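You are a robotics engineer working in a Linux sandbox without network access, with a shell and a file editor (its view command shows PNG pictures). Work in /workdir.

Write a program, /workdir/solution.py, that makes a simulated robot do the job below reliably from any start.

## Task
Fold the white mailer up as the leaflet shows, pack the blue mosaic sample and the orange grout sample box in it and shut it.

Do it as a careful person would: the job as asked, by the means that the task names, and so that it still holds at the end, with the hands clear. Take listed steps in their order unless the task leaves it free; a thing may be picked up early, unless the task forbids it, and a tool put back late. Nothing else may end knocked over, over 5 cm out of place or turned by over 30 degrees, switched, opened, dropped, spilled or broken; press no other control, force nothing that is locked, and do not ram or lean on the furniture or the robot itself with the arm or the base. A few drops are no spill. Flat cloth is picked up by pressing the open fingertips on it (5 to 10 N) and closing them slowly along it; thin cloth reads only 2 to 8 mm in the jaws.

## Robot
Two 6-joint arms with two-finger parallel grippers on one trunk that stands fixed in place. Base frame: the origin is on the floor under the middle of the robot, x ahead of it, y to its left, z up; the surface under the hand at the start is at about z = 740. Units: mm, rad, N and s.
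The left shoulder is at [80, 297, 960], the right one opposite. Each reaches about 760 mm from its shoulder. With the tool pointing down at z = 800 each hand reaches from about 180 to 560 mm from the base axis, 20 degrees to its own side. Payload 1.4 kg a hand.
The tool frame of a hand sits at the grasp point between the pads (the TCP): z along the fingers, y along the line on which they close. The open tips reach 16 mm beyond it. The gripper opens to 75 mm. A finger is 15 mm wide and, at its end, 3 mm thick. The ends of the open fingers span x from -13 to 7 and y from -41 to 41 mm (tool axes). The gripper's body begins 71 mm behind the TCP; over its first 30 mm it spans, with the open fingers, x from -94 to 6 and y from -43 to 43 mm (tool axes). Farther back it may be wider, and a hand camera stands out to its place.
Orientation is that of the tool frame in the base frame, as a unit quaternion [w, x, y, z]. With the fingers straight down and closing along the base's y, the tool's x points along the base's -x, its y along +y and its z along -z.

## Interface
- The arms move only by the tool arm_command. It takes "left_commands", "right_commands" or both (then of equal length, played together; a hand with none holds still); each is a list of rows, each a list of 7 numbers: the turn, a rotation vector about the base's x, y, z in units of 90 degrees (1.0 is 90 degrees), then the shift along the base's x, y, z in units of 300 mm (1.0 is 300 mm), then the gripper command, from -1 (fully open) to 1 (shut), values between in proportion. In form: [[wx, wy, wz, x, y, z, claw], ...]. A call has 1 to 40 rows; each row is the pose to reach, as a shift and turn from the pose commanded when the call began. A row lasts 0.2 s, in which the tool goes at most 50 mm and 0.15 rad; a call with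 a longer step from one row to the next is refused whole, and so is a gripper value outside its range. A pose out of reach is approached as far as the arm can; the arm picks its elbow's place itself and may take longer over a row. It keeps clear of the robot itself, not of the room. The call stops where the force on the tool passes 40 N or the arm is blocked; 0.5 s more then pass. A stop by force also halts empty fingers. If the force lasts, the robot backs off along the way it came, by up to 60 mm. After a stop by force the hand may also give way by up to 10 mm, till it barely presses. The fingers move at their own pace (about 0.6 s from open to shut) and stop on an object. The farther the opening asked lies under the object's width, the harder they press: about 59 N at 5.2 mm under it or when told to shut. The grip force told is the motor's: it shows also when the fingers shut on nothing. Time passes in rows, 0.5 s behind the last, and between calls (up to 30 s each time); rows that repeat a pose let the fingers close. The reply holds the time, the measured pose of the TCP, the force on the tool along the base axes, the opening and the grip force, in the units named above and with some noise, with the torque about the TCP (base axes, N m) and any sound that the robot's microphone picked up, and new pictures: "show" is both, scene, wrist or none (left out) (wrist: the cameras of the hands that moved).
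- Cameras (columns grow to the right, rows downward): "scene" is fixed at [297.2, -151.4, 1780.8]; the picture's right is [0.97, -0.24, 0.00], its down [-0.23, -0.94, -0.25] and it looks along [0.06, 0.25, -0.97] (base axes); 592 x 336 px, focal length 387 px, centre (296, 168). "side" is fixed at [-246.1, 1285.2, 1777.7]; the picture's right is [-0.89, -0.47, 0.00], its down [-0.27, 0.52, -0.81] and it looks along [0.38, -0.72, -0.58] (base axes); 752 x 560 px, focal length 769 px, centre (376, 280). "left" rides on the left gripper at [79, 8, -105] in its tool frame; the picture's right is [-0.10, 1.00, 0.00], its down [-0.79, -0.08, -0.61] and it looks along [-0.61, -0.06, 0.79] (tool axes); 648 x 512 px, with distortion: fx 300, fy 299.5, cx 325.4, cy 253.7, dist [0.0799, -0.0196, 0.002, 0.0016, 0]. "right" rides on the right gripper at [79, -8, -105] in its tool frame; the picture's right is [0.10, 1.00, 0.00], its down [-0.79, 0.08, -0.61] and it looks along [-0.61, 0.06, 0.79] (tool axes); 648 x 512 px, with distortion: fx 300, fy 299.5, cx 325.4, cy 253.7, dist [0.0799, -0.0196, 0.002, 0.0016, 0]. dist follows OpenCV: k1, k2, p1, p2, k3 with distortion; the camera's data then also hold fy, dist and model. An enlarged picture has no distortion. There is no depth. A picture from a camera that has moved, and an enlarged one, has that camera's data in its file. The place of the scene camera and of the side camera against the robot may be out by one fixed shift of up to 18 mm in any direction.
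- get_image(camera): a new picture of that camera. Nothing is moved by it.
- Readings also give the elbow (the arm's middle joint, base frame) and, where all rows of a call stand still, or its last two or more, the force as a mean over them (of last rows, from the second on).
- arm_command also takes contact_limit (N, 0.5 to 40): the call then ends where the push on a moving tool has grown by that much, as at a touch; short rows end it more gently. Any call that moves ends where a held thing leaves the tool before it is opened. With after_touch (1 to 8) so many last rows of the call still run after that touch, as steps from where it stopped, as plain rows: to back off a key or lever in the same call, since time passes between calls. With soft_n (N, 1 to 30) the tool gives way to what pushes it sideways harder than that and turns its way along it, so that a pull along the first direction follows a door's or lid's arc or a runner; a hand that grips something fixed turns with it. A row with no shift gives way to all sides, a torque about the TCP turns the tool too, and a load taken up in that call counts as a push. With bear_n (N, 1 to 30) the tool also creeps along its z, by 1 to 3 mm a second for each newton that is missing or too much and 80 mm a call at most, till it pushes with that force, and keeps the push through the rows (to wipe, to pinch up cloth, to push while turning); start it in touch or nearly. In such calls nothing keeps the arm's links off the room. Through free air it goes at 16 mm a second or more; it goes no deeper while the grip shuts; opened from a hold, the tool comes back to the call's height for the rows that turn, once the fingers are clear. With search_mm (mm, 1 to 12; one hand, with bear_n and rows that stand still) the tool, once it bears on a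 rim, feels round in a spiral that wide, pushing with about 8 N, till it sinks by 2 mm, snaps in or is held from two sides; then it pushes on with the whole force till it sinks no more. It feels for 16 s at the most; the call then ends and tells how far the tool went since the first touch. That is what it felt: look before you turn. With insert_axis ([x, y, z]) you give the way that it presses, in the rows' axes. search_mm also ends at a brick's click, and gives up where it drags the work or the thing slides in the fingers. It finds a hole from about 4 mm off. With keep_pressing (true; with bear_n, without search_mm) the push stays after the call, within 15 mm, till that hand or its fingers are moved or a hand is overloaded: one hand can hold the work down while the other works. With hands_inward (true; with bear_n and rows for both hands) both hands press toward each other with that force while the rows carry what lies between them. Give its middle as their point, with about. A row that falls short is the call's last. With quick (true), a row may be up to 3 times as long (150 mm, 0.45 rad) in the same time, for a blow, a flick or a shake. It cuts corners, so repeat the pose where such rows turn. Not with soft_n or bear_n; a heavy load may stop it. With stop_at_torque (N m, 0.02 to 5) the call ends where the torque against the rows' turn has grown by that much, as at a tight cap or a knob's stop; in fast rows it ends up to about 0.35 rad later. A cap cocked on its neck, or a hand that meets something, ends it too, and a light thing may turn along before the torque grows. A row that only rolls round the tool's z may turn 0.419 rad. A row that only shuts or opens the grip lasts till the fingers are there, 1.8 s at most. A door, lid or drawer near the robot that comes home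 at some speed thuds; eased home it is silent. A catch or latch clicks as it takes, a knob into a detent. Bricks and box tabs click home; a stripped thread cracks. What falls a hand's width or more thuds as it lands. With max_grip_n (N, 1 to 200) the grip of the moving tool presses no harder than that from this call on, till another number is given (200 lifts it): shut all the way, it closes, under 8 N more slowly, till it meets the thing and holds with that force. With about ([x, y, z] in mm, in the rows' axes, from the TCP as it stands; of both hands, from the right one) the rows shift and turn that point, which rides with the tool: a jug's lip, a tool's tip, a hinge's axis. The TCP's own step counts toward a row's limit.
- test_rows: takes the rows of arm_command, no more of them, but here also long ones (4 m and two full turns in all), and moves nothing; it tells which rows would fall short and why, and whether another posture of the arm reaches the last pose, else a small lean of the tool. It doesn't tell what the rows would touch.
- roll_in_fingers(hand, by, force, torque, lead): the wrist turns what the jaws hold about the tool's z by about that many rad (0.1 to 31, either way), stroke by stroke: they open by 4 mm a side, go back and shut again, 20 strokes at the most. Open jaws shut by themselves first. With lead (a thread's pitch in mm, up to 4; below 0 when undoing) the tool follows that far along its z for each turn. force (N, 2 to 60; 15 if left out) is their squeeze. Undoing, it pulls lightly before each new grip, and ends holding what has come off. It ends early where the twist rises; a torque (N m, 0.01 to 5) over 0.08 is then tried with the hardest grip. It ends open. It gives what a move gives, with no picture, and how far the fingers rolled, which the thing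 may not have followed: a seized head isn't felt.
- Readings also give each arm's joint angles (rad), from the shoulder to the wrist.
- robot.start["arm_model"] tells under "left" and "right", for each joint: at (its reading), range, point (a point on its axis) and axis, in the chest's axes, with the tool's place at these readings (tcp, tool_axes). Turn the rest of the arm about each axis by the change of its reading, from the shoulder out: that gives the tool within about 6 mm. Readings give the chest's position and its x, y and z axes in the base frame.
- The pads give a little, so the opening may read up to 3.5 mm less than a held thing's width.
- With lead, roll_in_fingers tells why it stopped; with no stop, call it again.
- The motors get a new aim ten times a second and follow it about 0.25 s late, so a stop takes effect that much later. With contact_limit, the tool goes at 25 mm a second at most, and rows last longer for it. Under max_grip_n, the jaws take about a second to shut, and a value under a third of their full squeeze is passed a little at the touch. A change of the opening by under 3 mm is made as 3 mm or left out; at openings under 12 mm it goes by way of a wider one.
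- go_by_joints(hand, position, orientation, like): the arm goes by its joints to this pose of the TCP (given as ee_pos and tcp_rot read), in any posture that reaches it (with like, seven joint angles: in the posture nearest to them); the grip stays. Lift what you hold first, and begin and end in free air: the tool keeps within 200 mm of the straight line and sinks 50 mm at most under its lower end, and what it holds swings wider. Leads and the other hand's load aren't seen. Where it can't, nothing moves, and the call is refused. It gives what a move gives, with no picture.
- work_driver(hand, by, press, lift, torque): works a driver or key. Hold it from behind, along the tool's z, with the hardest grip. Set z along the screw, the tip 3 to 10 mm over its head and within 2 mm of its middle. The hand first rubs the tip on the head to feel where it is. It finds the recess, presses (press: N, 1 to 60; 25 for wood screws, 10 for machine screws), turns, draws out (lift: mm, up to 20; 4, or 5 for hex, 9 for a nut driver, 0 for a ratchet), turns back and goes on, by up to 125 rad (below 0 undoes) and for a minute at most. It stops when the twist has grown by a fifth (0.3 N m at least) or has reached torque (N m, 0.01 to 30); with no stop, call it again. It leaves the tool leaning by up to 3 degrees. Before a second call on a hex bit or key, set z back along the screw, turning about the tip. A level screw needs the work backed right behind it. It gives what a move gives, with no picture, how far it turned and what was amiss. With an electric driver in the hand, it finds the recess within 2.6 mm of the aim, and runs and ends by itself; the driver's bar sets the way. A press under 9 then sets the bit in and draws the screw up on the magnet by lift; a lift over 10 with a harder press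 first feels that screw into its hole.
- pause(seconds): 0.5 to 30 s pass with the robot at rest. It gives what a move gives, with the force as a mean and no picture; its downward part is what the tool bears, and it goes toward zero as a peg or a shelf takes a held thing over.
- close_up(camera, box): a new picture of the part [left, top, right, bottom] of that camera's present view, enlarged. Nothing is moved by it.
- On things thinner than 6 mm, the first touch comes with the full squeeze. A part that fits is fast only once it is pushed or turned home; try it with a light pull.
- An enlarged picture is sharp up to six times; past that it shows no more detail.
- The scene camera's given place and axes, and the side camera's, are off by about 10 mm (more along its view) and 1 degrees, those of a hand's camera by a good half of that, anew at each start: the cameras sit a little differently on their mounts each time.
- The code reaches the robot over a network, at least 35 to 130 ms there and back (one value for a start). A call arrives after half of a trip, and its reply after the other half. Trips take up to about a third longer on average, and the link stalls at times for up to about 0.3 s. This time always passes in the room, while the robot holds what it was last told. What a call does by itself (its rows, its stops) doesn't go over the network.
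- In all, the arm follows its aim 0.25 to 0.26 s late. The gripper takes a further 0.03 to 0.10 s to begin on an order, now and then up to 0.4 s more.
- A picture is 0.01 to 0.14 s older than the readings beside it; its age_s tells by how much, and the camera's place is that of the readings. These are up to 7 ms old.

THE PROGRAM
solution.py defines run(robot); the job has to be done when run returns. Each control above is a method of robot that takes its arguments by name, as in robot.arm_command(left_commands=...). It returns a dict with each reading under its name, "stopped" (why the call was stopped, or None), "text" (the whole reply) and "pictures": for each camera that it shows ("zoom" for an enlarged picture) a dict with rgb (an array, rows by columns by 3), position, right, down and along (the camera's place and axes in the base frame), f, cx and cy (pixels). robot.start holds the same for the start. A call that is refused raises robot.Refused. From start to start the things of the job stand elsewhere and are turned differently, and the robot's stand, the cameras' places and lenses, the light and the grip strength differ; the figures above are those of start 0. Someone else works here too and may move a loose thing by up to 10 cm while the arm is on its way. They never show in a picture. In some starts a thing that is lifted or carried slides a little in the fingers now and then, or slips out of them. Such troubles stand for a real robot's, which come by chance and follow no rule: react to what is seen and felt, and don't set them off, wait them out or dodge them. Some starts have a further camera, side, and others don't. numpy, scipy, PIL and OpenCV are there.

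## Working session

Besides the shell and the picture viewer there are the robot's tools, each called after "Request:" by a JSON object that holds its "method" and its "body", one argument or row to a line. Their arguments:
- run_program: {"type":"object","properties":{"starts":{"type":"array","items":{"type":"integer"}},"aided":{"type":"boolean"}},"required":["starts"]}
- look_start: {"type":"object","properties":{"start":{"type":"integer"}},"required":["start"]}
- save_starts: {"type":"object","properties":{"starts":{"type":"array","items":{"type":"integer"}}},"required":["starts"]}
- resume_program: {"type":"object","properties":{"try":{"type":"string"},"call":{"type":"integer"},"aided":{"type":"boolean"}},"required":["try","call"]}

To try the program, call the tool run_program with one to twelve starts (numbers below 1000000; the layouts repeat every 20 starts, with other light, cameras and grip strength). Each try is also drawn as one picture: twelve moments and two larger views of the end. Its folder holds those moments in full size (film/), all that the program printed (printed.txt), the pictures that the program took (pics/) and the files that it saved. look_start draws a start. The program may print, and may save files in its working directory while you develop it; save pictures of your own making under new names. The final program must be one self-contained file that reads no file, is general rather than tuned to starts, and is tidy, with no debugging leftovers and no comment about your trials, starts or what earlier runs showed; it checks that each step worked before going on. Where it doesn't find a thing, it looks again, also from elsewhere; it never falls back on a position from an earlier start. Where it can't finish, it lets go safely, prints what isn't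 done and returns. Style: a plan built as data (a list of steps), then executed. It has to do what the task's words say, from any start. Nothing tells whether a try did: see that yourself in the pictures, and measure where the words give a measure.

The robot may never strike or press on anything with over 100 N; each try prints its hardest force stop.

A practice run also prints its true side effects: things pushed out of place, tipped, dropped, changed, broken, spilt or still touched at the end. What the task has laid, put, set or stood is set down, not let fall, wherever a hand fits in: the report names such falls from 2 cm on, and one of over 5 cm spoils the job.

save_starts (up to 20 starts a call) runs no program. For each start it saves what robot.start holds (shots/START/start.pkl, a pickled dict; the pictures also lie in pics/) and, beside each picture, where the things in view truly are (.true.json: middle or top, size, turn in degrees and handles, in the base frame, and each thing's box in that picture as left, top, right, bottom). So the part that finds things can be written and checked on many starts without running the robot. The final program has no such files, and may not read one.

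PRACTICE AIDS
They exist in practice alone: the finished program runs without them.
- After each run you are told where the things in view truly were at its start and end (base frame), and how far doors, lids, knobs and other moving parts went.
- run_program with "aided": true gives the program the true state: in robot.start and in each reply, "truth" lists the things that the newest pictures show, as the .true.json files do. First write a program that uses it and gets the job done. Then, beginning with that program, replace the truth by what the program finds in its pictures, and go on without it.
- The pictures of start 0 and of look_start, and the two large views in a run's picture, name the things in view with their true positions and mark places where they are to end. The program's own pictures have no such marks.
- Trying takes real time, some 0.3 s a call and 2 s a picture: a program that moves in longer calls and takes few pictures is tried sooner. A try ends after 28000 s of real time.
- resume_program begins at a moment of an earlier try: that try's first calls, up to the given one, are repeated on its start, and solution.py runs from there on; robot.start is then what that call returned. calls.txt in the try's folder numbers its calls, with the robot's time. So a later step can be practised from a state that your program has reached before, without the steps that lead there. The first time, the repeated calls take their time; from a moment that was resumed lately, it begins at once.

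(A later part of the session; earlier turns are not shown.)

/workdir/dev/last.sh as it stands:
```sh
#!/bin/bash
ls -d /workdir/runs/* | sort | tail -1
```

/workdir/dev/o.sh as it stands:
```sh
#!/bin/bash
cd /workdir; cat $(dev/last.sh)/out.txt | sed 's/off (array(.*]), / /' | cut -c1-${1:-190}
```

```bash
cd /workdir; dev/o.sh 220 | sed -E 's/ (LBE|LFE|RBE|RFE|LO|RO)=(89|90)\.[0-9]//g; s/t=0 //; s/ rot \[[^]]*\]//' | cut -c1-170
```

```text
409  box [404.7 230.6  17.2]  742.0, 0) B=86.8 LI=91.0 LT=89.5 RI=100.8 RT=79.5
411    press 0 r tip [  13.3 -101.5   20.6] err [-2.7 -2.7 -5.9] F [-0.9 -0.3  0.8] gap 14.7 grip 0.1
412  box [404.7 230.6  17.2]  741.0, 0) B=86.8 LI=91.0 LT=89.5 RI=99.9 RT=79.3
414    press 9 r tip [ 14.8 -99.2  20.6] err [-1.2  0.1  3.1] F [  3.2  -0.1 -10.5] gap 9.1 grip 9.0
415  box [404.7 230.6  17.2]  742.0, 0) B=86.9 F=85.3 LI=91.0 LT=89.5 RI=101.4 RT=78.9
TEXT 416 ['heard: click, click'] None [1.1, -0.4, 0.3] [-2.7, -2.3, 15.2]
416    press 14 r tip [ 15.3 -98.6  21.4] err [-0.7  0.6  3.9] F [  3.3   0.4 -14.9] gap 9.1 grip 9.0
417  box [404.7 230.6  17.2]  742.0, 0) B=88.5 F=88.5 LI=91.0 LT=89.5 RI=100.4 RT=79.9
418    press 19 r tip [ 14.2 -98.8  20. ] err [-1.8 -0.2  2.5] F [  3.7   0.3 -18.7] gap 9.3 grip 9.6
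419  box [404.7 230.6  17.2]  742.0, 0) B=88.7 F=88.7 LI=91.0 LT=89.5 RI=99.1 RT=81.2
420    press 2 r tip [  14.5 -100.2   18.3] err [-1.5 -1.4 -1.7] F [ 0.5  0.3 -2.1] gap 9.1 grip 9.0
421  box [405.7 231.6  17.2]  741.0, 0) B=88.8 F=88.8 LI=91.0 LT=89.5 RI=98.9 RT=81.4
425    holds l tip [-4.3 99.6 25.7] err [0. 0. 0.] F [ 0.8 -0.1 -3.1] gap 8.6 grip 58.9
426 holds box [405.7 230.6  17.2]  742.0, 0) F=89.2 LI=91.4 LT=89.0 RI=98.6 RT=80.7
428 look box [405.7 230.6  17.2]  742.0, 0) F=89.2 LI=91.4 LT=89.0 RI=98.6 RT=80.7
434    pinned l tip [ -6.5 102.6  26.1] err [0. 0. 0.] F [ 0.4 -0.5 -3.4] gap 8.6 grip 58.8
440 look box [366.6  98.7  14.2]  741.0, 0) LT=88.0
444  box [366.6  98.7  14.2]  741.0, 0) LT=88.0
SAVED j call 444
   choose right 49 ('reach', (np.float64(98.22434177264535),))
454    sample grip r tip [   3.6 -295.6   17.4] err [-4.9  0.9 -0.6] F [-0.2 -0.1  0. ] gap 49.9 grip 11.9
458    over the box r tip [-7.9 32.2 77.2] err [-2.9 -2.8 -6.3] F [ 0.3 -0.   2.4] gap 49.9 grip 12.5
459 over box [366.6  98.7  14.2]  741.0, 0) B=89.4 F=89.3 LI=91.4 LT=88.0 RI=98.6 RT=80.7
464    set down r tip [-8.3 30.5  9. ] err [-3.3 -4.5  0.5] F [ 1.3  0.7 -6.5] gap 49.9 grip 11.7
468 look box [366.6  98.7  14.2]  741.0, 0) B=89.4 F=89.3 LI=91.4 LT=88.0 RI=98.6 RT=80.7
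     blue mosaic sample [ 0.9 30.6  2.5] -180 0
   choose right 41 ('reach', (np.float64(93.22434177264535),))
480    sample grip r tip [  95.8 -308.2   18.1] err [-0.7 -0.6 -0.4] F [0.  0.2 0. ] gap 45.3 grip 15.2
482    over the box r tip [ -4.7 -35.4  83.9] err [ 0.3 -0.4  0.4] F [-0.2 -0.3  0.5] gap 45.1 grip 11.8
483 over box [366.6  98.7  14.2]  741.0, 0) B=89.4 F=89.3 LI=91.4 LT=88.0 RI=98.6 RT=80.7
488    set down r tip [ -8.1 -36.3  10.1] err [-3.1 -1.3  1.6] F [ 1.2  0.7 -7.2] gap 45.1 grip 12.2
492 look box [366.6  98.7  14.2]  741.0, 0) B=89.4 F=89.4 LI=91.4 LT=88.0 RI=98.6 RT=80.7
     blue mosaic sample [ 0.9 30.6  2.5] -180 0
     orange grout sample box [ -1.3 -36.7   3. ] -180 0
SAVED k call 494
   choose right 15 ('reach', (-66, 36, -78))
497    flap grip r tip [ 65.2 -66.  225.3] err [-1.4 -0.   0.8] F [-0.3 -1.   0.8] gap 1.9 grip 59.4
498    flap r tip [ 46.2 -62.9 188.5] err [-5.5  3.1  1.7] F [1.8 1.2 1. ] gap 1.9 grip 58.8
499 flap box [394.4 108.3  15.2]  741.0, 0) B=90.1 Fl=84.3 F=89.4 LI=91.4 LT=88.0 L=5.4 RI=98.6 RT=80.7
504 look box [396.4 106.4  14.2]  741.0, 0) B=90.6 Fl=41.8 F=89.4 LT=88.0 RI=98.6 RT=80.7
     blue mosaic sample [-3.  31.5  2.5] -180 0
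     orange grout sample box [ -4.4 -37.    3. ] -180 0
Traceback (most recent call last):
  File "solution.py", line 1445, in run
    try: exp(g)
         ~~~^^^
  File "solution.py", line 1453, in exp
    fold_flap(g); g.save('l')
    ~~~~~~~~~^^^
  File "solution.py", line 1310, in fold_flap
    raise Trouble("the flap does not stay folded")
<run_path>.Trouble: the flap does not stay folded
```

```bash
cd /workdir/dev; ls -la; wc -l *.py
```

```text
total 164
drwxr-xr-x 3 agent agent  4096 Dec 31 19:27 .
drwxr-xr-x 8 agent agent  4096 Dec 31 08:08 ..
-rw-r--r-- 1 agent agent  6892 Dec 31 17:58 box.py
-rw-r--r-- 1 agent agent  6531 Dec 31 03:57 calib.py
-rw-r--r-- 1 agent agent  8793 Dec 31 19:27 close.py
-rw-r--r-- 1 agent agent  3954 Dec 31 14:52 core.py
-rw-r--r-- 1 agent agent  7197 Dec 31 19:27 dev2.py
-rw-r--r-- 1 agent agent  1845 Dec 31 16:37 dp.py
-rw-r--r-- 1 agent agent  1933 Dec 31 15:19 draw.py
-rw-r--r-- 1 agent agent  3300 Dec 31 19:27 dry2.py
-rw-r--r-- 1 agent agent 18767 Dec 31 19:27 folds.py
-rw-r--r-- 1 agent agent  7828 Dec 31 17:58 job.py
-rwxr-xr-x 1 agent agent    51 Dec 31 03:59 last.sh
-rwxr-xr-x 1 agent agent   435 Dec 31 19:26 mk2.sh
-rw-r--r-- 1 agent agent   616 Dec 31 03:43 mont.py
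-rwxr-xr-x 1 agent agent   103 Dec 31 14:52 o.sh
drwxr-xr-x 2 agent agent  4096 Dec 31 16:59 old
-rw-r--r-- 1 agent agent   921 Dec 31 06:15 ortho.py
-rw-r--r-- 1 agent agent  1178 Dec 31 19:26 pl.py
-rw-r--r-- 1 agent agent  1377 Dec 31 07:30 plan0.py
-rw-r--r-- 1 agent agent 10998 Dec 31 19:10 rig.py
-rw-r--r-- 1 agent agent  1156 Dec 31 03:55 vis.py
-rw-r--r-- 1 agent agent   709 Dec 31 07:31 wr.py
-rw-r--r-- 1 agent agent   547 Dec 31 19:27 x1.py
-rw-r--r-- 1 agent agent  1285 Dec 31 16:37 x2.py
-rw-r--r-- 1 agent agent  1140 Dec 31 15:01 x3.py
  156 box.py
  123 calib.py
  164 close.py
  126 core.py
  102 dev2.py
   30 dp.py
   22 draw.py
   48 dry2.py
  362 folds.py
  163 job.py
   12 mont.py
   14 ortho.py
   24 pl.py
   26 plan0.py
  222 rig.py
   28 vis.py
    8 wr.py
   11 x1.py
   20 x2.py
   18 x3.py
 1679 total
```

```bash
cd /workdir/dev; cat core.py vis.py rig.py
```

```text
import math
import re
from itertools import product
import numpy as np
import cv2
from scipy.ndimage import map_coordinates
from scipy.spatial.distance import cdist
from scipy.spatial.transform import Rotation

# ---------------------------------------------------------------- geometry

def vec(*a):
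    return np.array(a, float)


def unit(v):
    v = np.asarray(v, float)
    return v / np.linalg.norm(v)


def cross(a, b):
    return vec(a[1] * b[2] - a[2] * b[1], a[2] * b[0] - a[0] * b[2], a[0] * b[1] - a[1] * b[0])


def rot(w):
    return cv2.Rodrigues(np.asarray(w, float))[0]


def rotvec(R):
    return Rotation.from_matrix(R).as_rotvec()


def rx(deg):
    return rot([math.radians(deg), 0, 0])


def ry(deg):
    return rot([0, math.radians(deg), 0])


def rz(deg):
    return rot([0, 0, math.radians(deg)])


def sind(deg):
    return math.sin(math.radians(deg))


def cosd(deg):
    return math.cos(math.radians(deg))


def frame(z, x):
    """Tool axes with the fingers along z and the camera's side toward x."""
    z = unit(z)
    x = unit(np.asarray(x, float) - z * np.dot(x, z))
    return np.column_stack([x, cross(z, x), z])


# ---------------------------------------------------------------- the arms

TIP = 16.0
TABLE = 740.0
SHOULDER = {"left": vec(60, 300, 960), "right": vec(60, -300, 960)}
Q_MIN = vec(-2.58, -1.535, 0.40, -1.535, -1.535, -2.059)
Q_MAX = vec(2.58, 2.059, 3.054, 1.535, 1.535, 2.059)
FLANGE = np.array([[0, 0, 1.0], [0, 1, 0], [-1, 0, 0]])
STIFFNESS = vec(80, 80, 80, 10, 10, 10)
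DEAD_BAND = vec(0.0045, 0.014, 0.011, 0.009, 0.009, 0.007)
SAG = vec(0, -0.003, 0, -0.002, -0.001, 0)


def chain(side, q):
    """Fingertip, tool axes, and each joint's point and axis."""
    R = rot([0, 0, q[0]])
    across = R[:, 1]
    shoulder = SHOULDER[side] + 20 * R[:, 0]
    elbow = shoulder + R @ rot([0, q[1], 0]) @ vec(0, 0, 264)
    wrist = elbow + R @ rot([0, q[1] + q[2] - math.pi / 2, 0]) @ vec(245, 0, 60)
    R = R @ rot([0, q[1] + q[2] + q[3] - math.pi / 2, 0])
    centre, yaw_axis = wrist + 74 * R[:, 0], R[:, 2]
    R = R @ rot([0, 0, q[4]]) @ rot([q[5], 0, 0]) @ FLANGE
    points = np.array([SHOULDER[side], shoulder, elbow, wrist, centre, centre])
    axes = np.array([vec(0, 0, 1), across, across, across, yaw_axis, R[:, 2]])
    return centre + R @ vec(44, 0, 166.3 + TIP), R, points, axes


def solve(side, tip, R):
    """Joint angles that put the fingertip there, or None."""
    w = tip - R @ vec(44, 0, 166.3 + TIP) - SHOULDER[side]
    q1 = math.atan2(w[1], w[0])
    local = rot([0, 0, -q1]) @ R
    q5 = math.asin(np.clip(local[1, 2], -1, 1))
    pitch = math.atan2(-local[2, 2], local[0, 2])
    r, h = math.hypot(w[0], w[1]) - 20 - 74 * math.cos(pitch), w[2] + 74 * math.sin(pitch)
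    fore = math.hypot(245, 60)
    c = (r * r + h * h - 264 ** 2 - fore ** 2) / (2 * 264 * fore)
    if abs(c) > 1:
        return None
    bend = math.acos(c)
    q2 = math.atan2(r, h) - math.atan2(fore * math.sin(bend), 264 + fore * math.cos(bend))
    q3 = bend + math.atan2(60, 245)
    q4 = (pitch - q2 - q3 + 1.5 * math.pi) % (2 * math.pi) - math.pi
    roll = (rot([0, pitch, 0]) @ rot([0, 0, q5])).T @ local @ FLANGE.T
    return vec(q1, q2, q3, q4, q5, math.atan2(roll[2, 1], roll[1, 1]))


def slack(q):
    """How far (rad) a posture is from the nearest joint limit."""
    return -9.0 if q is None else min((q - Q_MIN).min(), (Q_MAX - q).min())


def jacobian(side, q):
    tip, _, points, axes = chain(side, q)
    return np.vstack([np.cross(axes, tip - points).T, axes.T])


def gravity_torque(side, q):
    tip, R, P, A = chain(side, q)
    centres = np.array([(P[1] + P[2]) / 2, (P[2] + P[3]) / 2, (P[3] + P[4]) / 2, P[4], tip + R @ vec(-40, 0, -100)])
    weights = vec(1.47, 0.98, 0.47, 0.4, 0.72) * 9.81e-3
    torque = np.zeros(6)
    for j in range(1, 6):
        arm = weights[j - 1:] @ (centres[j - 1:] - P[j])
        torque[j] = arm[0] * A[j][1] - arm[1] * A[j][0]
    return torque


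# ---------------------------------------------------------------- cameras

def axes_of(pic):
    return Rotation.from_matrix(np.column_stack([pic["right"], pic["down"], pic["along"]])).as_matrix()


def project(pic, Q):
    """Pixels of points given in the camera's frame."""
    z = np.maximum(Q[..., 2], 1e-3)
    x, y = Q[..., 0] / z, Q[..., 1] / z
    if "dist" in pic:
        k1, k2, p1, p2, k3 = pic["dist"]
        r2 = np.minimum(x * x + y * y, 2.5)
        d = 1 + k1 * r2 + k2 * r2 ** 2 + k3 * r2 ** 3
        x, y = x * d + 2 * p1 * x * y + p2 * (r2 + 2 * x * x), y * d + p1 * (r2 + 2 * y * y) + 2 * p2 * x * y
    return np.stack([pic["cx"] + pic["f"] * x, pic["cy"] + pic.get("fy", pic["f"]) * y], -1)


def rays(pic, uv):
    K = np.array([[pic["f"], 0, pic["cx"]], [0, pic.get("fy", pic["f"]), pic["cy"]], [0, 0, 1.0]])
    xy = cv2.undistortPoints(np.asarray(uv, float).reshape(-1, 1, 2), K, np.array(pic.get("dist", [0] * 5), float))
    return np.column_stack([xy.reshape(-1, 2), np.ones(len(xy))])


def sample(image, uv, order=1):
    return map_coordinates(image, [uv[..., 1] - 0.5, uv[..., 0] - 0.5], order=order, mode="nearest")


# ---------------------------------------------------------------- the hands

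WIDE = 75.0
ERROR_PRIOR = vec(*[0] * 12, 0.6e-3, 1e-3, 10e-3, 3e-3, 0, 0, 0, 0, -0.006)
ERROR_SIGMA = vec(0.02, 0.02, 0.02, 0.05, 0.05, 0.06, 6, 6, 6, 0.008, 0.008, 0.008,
                  0.5e-3, 1e-3, 3e-3, 3e-3, 2, 2, 1.5, 0.003, 0.003)
PLAY = vec(0.0025, 0.0006, 0, 0, 0.0012, 0.001)
FLEX = vec(0.06, 0.06, 0.07, 0.08, 0.06, 0.06)


def rows_between(side, q0, q1):
    """How many rows a straight way in the joints needs."""
    fastest = 0
    poses = [chain(side, q0 + (q1 - q0) * t)[:2] for t in np.linspace(0, 1, 9 if np.abs(q1 - q0).max() > 0.1 else 2)]
    for (p0, R0), (p1, R1) in zip(poses, poses[1:]):
        shift = np.linalg.norm(p1 - p0 - TIP * (R1 - R0)[:, 2])
        fastest = max(fastest, shift / 44, np.linalg.norm(rotvec(R1 @ R0.T)) / 0.135)
    return max(1, math.ceil(fastest * (len(poses) - 1)))


class Hand:
    """One arm: its readings, what it was last told, and how its readings err."""

    def __init__(self, side, start):
        self.side = side
        self.error = ERROR_PRIOR.copy()
        self.read(start)
        self.aim = self.q.copy()
        self.way = np.zeros(6)
        self.jaws = min(self.gap, WIDE)
        self.push = np.zeros(6)
        self.goal = self.pose()
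        pic, (tip, R, _, _) = start["pictures"][side], chain(side, self.q)
        self.mount = R.T @ (pic["position"] - tip), R.T @ axes_of(pic)

    def read(self, reply):
        j, s = reply[self.side + "_joint angles"], (-1 if self.side == "left" else 1)
        q = vec(s * j[0], j[1], j[3], j[4], -s * (j[5] - math.pi / 2), s * j[6])
        self.q = q
        self.gap = reply[self.side + "_finger_gap"]
        self.grip = reply[self.side + "_grip_force"]
        self.force = np.array(reply[self.side + "_ft_force"], float)

    def drift(self, q, error):
        return error[:6] + vec(0, *error[12:16], 0) * gravity_torque(self.side, q)

    def model(self, q, give, error):
        """True fingertip pose for these motor angles."""
        tip, R, _, _ = chain(self.side, q + self.drift(q, error) - give)
        tilt, foot = rot([*error[19:21], 0]), SHOULDER[self.side]
        return foot + error[16:19] + tilt @ (tip - foot), tilt @ R

    def lean(self):
        """How far the links trail their motors, by play and by bending under a push."""
        lag = self.aim - self.q
        return PLAY * np.tanh(lag / 0.003) + FLEX * (lag - np.clip(lag, SAG - DEAD_BAND, SAG + DEAD_BAND))

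    def pose(self):
        return self.model(self.q, self.lean(), self.error)

    def felt(self):
        """The force with which the fingertip pushes, as the joints' lag shows it."""
        A = jacobian(self.side, self.q)[:3].T / 1000 / (STIFFNESS * DEAD_BAND)[:, None]
        return np.linalg.solve(A.T @ A + 0.01 * np.eye(3), A.T @ ((self.aim - self.q - SAG) / DEAD_BAND))

    def lens(self, error):
        return self.mount[0] + error[6:9], rot(error[9:12]) @ self.mount[1]

    def camera(self):
        (tip, R), (p, C) = self.pose(), self.lens(self.error)
        return tip + R @ p, R @ C

    def posture(self, tip, R):
        """Motor angles for a true fingertip pose, or None."""
        tilt, foot = rot([*self.error[19:21], 0]), SHOULDER[self.side]
        q = solve(self.side, foot + tilt.T @ (tip - foot - self.error[16:19]), tilt.T @ R)
        return None if q is None else q - self.drift(q, self.error)

    def rows(self, aims):
        """Rows of an arm command for a list of (joint aim, jaws)."""
        (p0, R0, _, _), rows = chain(self.side, self.aim), []
        for q, jaws in aims:
            p, R, _, _ = chain(self.side, q)
            shift = p - p0 - TIP * (R - R0)[:, 2]
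            rows.append(np.r_[rotvec(R @ R0.T) / (math.pi / 2), shift / 300, np.clip(1 - 2 * jaws / WIDE, -1, 1)].tolist())
        return rows


class Trouble(Exception):
    pass


class Rig:
    """Both hands, moved along true fingertip paths in spite of soft, sticky joints."""

    def __init__(self, robot):
        self.robot = robot
        self.reply, self.clicks = robot.start, 0
        self.hands = {side: Hand(side, robot.start) for side in SHOULDER}
        self.views = {k: v for k, v in robot.start["pictures"].items() if k not in SHOULDER}

    def call(self, name, **args):
        self.reply = getattr(self.robot, name)(**args)
        self.clicks += sum(line.count("click") for line in self.reply["text"].splitlines() if line.startswith("heard"))
        if "left_ee_pos" in self.reply:
            for hand in self.hands.values():
                hand.read(self.reply)
        return self.reply

    def send(self, aims, tries=5, **options):
        """Plays lists of (joint aim, jaws), one list for each moving hand; card that slides off a finger does not end them."""
        count = max(len(a) for a in aims.values())
        aims = {s: a + [a[-1]] * (count - len(a)) for s, a in aims.items()}
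        steps = {s: [] for s in aims}
        last = {s: self.hands[s].aim for s in aims}
        for k in range(count):
            parts = max(rows_between(s, last[s], a[k][0]) for s, a in aims.items())
            for s, a in aims.items():
                steps[s] += [(last[s] + (a[k][0] - last[s]) * (i + 1) / parts, a[k][1]) for i in range(parts)]
                last[s] = a[k][0]
        total = len(next(iter(steps.values())))
        for first in range(0, total, 40):
            args = {s + "_commands": self.hands[s].rows(a[first:first + 40]) for s, a in steps.items()}
            reply = self.call("arm_command", **args, **(options if first + 40 >= total else {}))
            halted = reply["stopped"] or ("short" in reply["text"] and reply["text"])
            for s, a in steps.items():
                hand = self.hands[s]
                hand.aim, hand.jaws = a[first:first + 40][-1]
                if halted:
                    hand.aim = hand.q.copy()
            if halted and "left the tool" in halted and tries:
                row = re.search(r"row (\d+)", reply["text"])
                done = min(first + int(row[1]) - 1, total - 1) if row else first
                return self.send({s: a[done:] for s, a in steps.items()}, tries - 1, **options)
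            if halted:
                for s in steps:
                    self.hands[s].goal, self.hands[s].push = self.hands[s].pose(), np.zeros(6)
                raise Trouble("the arm was stopped: " + halted)

    def aims_along(self, side, stops, step=30.0, turn=7.0):
        """Joint aims through stops (tip, axes, jaws, push); None keeps the last value."""
        hand = self.hands[side]
        (tip0, R0), jaws, push0 = hand.goal, hand.jaws, hand.push
        q0, out = hand.q, []
        for stop in stops:
            tip, R, jaws, push = [b if a is None else a for a, b in zip([*stop, None, None, None], (tip0, R0, jaws, push0))]
            push, w = np.r_[push, 0, 0, 0, 0, 0][:6], rotvec(R @ R0.T)
            n = max(1, math.ceil(np.linalg.norm(tip - tip0) / step), math.ceil(math.degrees(np.linalg.norm(w)) / turn),
                    math.ceil(np.linalg.norm((push - push0)[:3]) / 4))
            for t in np.arange(1, n + 1) / n:
                q = hand.posture(tip0 + t * (tip - tip0), rot(t * w) @ R0)
                if slack(q) < 0:
                    raise Trouble("the %s hand cannot reach %s" % (side, np.round(tip)))
                hand.way = np.clip(hand.way + (q - q0) / 0.0015, -1, 1)
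                free = q + SAG + (DEAD_BAND + PLAY) * hand.way
                lead = jacobian(side, q).T @ (push0 + t * (push - push0)) / 1000 * (1 + FLEX) / STIFFNESS
                while np.abs(lead).max() > 0.01 and trunk_room(arm_balls(side, free + lead, jaws)).min() < 0:
                    lead *= 0.9
                out.append((np.clip(free + lead, Q_MIN, Q_MAX), jaws))
                q0 = q
            tip0, R0, push0 = tip, R, push
        hand.goal, hand.push = (tip0, R0), push0
        return out

    def move(self, paths, step=30.0, turn=7.0, rest=1, **options):
        aims = {s: self.aims_along(s, stops, step, turn) for s, stops in paths.items()}
        self.send({s: a + [a[-1]] * rest for s, a in aims.items()}, **options)

    def swing(self, side, postures, jaws=None, **options):
        """Goes by the joints through these postures, in free air."""
        hand, aims = self.hands[side], []
        for q0, q in zip([hand.q, *postures], postures):
            hand.way = np.clip((q - q0) / 0.0015, -1, 1)
            aims.append((q + SAG + DEAD_BAND * hand.way, hand.jaws if jaws is None else jaws))
        hand.goal, hand.push = hand.model(postures[-1], PLAY * hand.way, hand.error), np.zeros(6)
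        self.send({side: aims + aims[-1:]}, **options)

    def settle(self, *sides, within=1.2, tries=3):
        """Trims the aim of free hands till their tips stand at the goal."""
        for _ in range(tries):
            aims = {}
            for s in sides:
                hand = self.hands[s]
                if np.linalg.norm(hand.pose()[0] - hand.goal[0]) < within:
                    continue
                miss = hand.posture(*hand.goal) - hand.posture(*hand.pose())
                way = np.sign(miss) * (np.abs(miss) * np.linalg.norm(jacobian(s, hand.q)[:3], axis=0) > 0.4)
                lead = way * np.maximum(way * (hand.aim - hand.q), 0.8 * DEAD_BAND + way * SAG)
                hand.way = np.where(way == 0, hand.way, way)
                aims[s] = [(np.clip(np.where(way == 0, hand.aim, hand.q + miss + lead), Q_MIN, Q_MAX), hand.jaws)] * 2
            if not aims:
                return
            self.send(aims)

    def track(self, side, stops, most=8.0, **options):
        """Goes through the stops one by one, and pushes harder, by most newtons at most, where the tip falls behind."""
        hand, extra = self.hands[side], np.zeros(6)
        for tip, R, jaws, push in stops:
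            self.move({side: [(tip, R, jaws, np.r_[push, 0, 0, 0][:6] + extra)]}, **{"rest": 0, **options})
            J = jacobian(side, hand.q)[:3]
            extra[:3] += np.linalg.solve(J / STIFFNESS @ J.T / 1000 + 0.8 * np.eye(3), hand.goal[0] - hand.pose()[0])
            extra *= most / max(most, np.linalg.norm(extra))
            self.note("track %s" % np.round(extra[:3], 1), side); self.peek()

    def anchor(self, side):
        """Takes the place where the hand stands as its goal."""
        hand = self.hands[side]
        hand.goal, hand.way = hand.pose(), np.zeros(6)

    def touch(self, side, way, far, force=5.0, step=1.5):
        """Feels along way till the tip meets something; returns whether it did."""
        hand = self.hands[side]
        start, R = hand.goal
        for k in range(1, int(far / step) + 1):
            before = hand.pose()[0]
            self.move({side: [(start + way * step * k, R)]}, rest=0)
            if k > 1 and hand.felt() @ way > force and (hand.pose()[0] - before) @ way < 0.5 * step:
                self.anchor(side)
                return True
        return False
```

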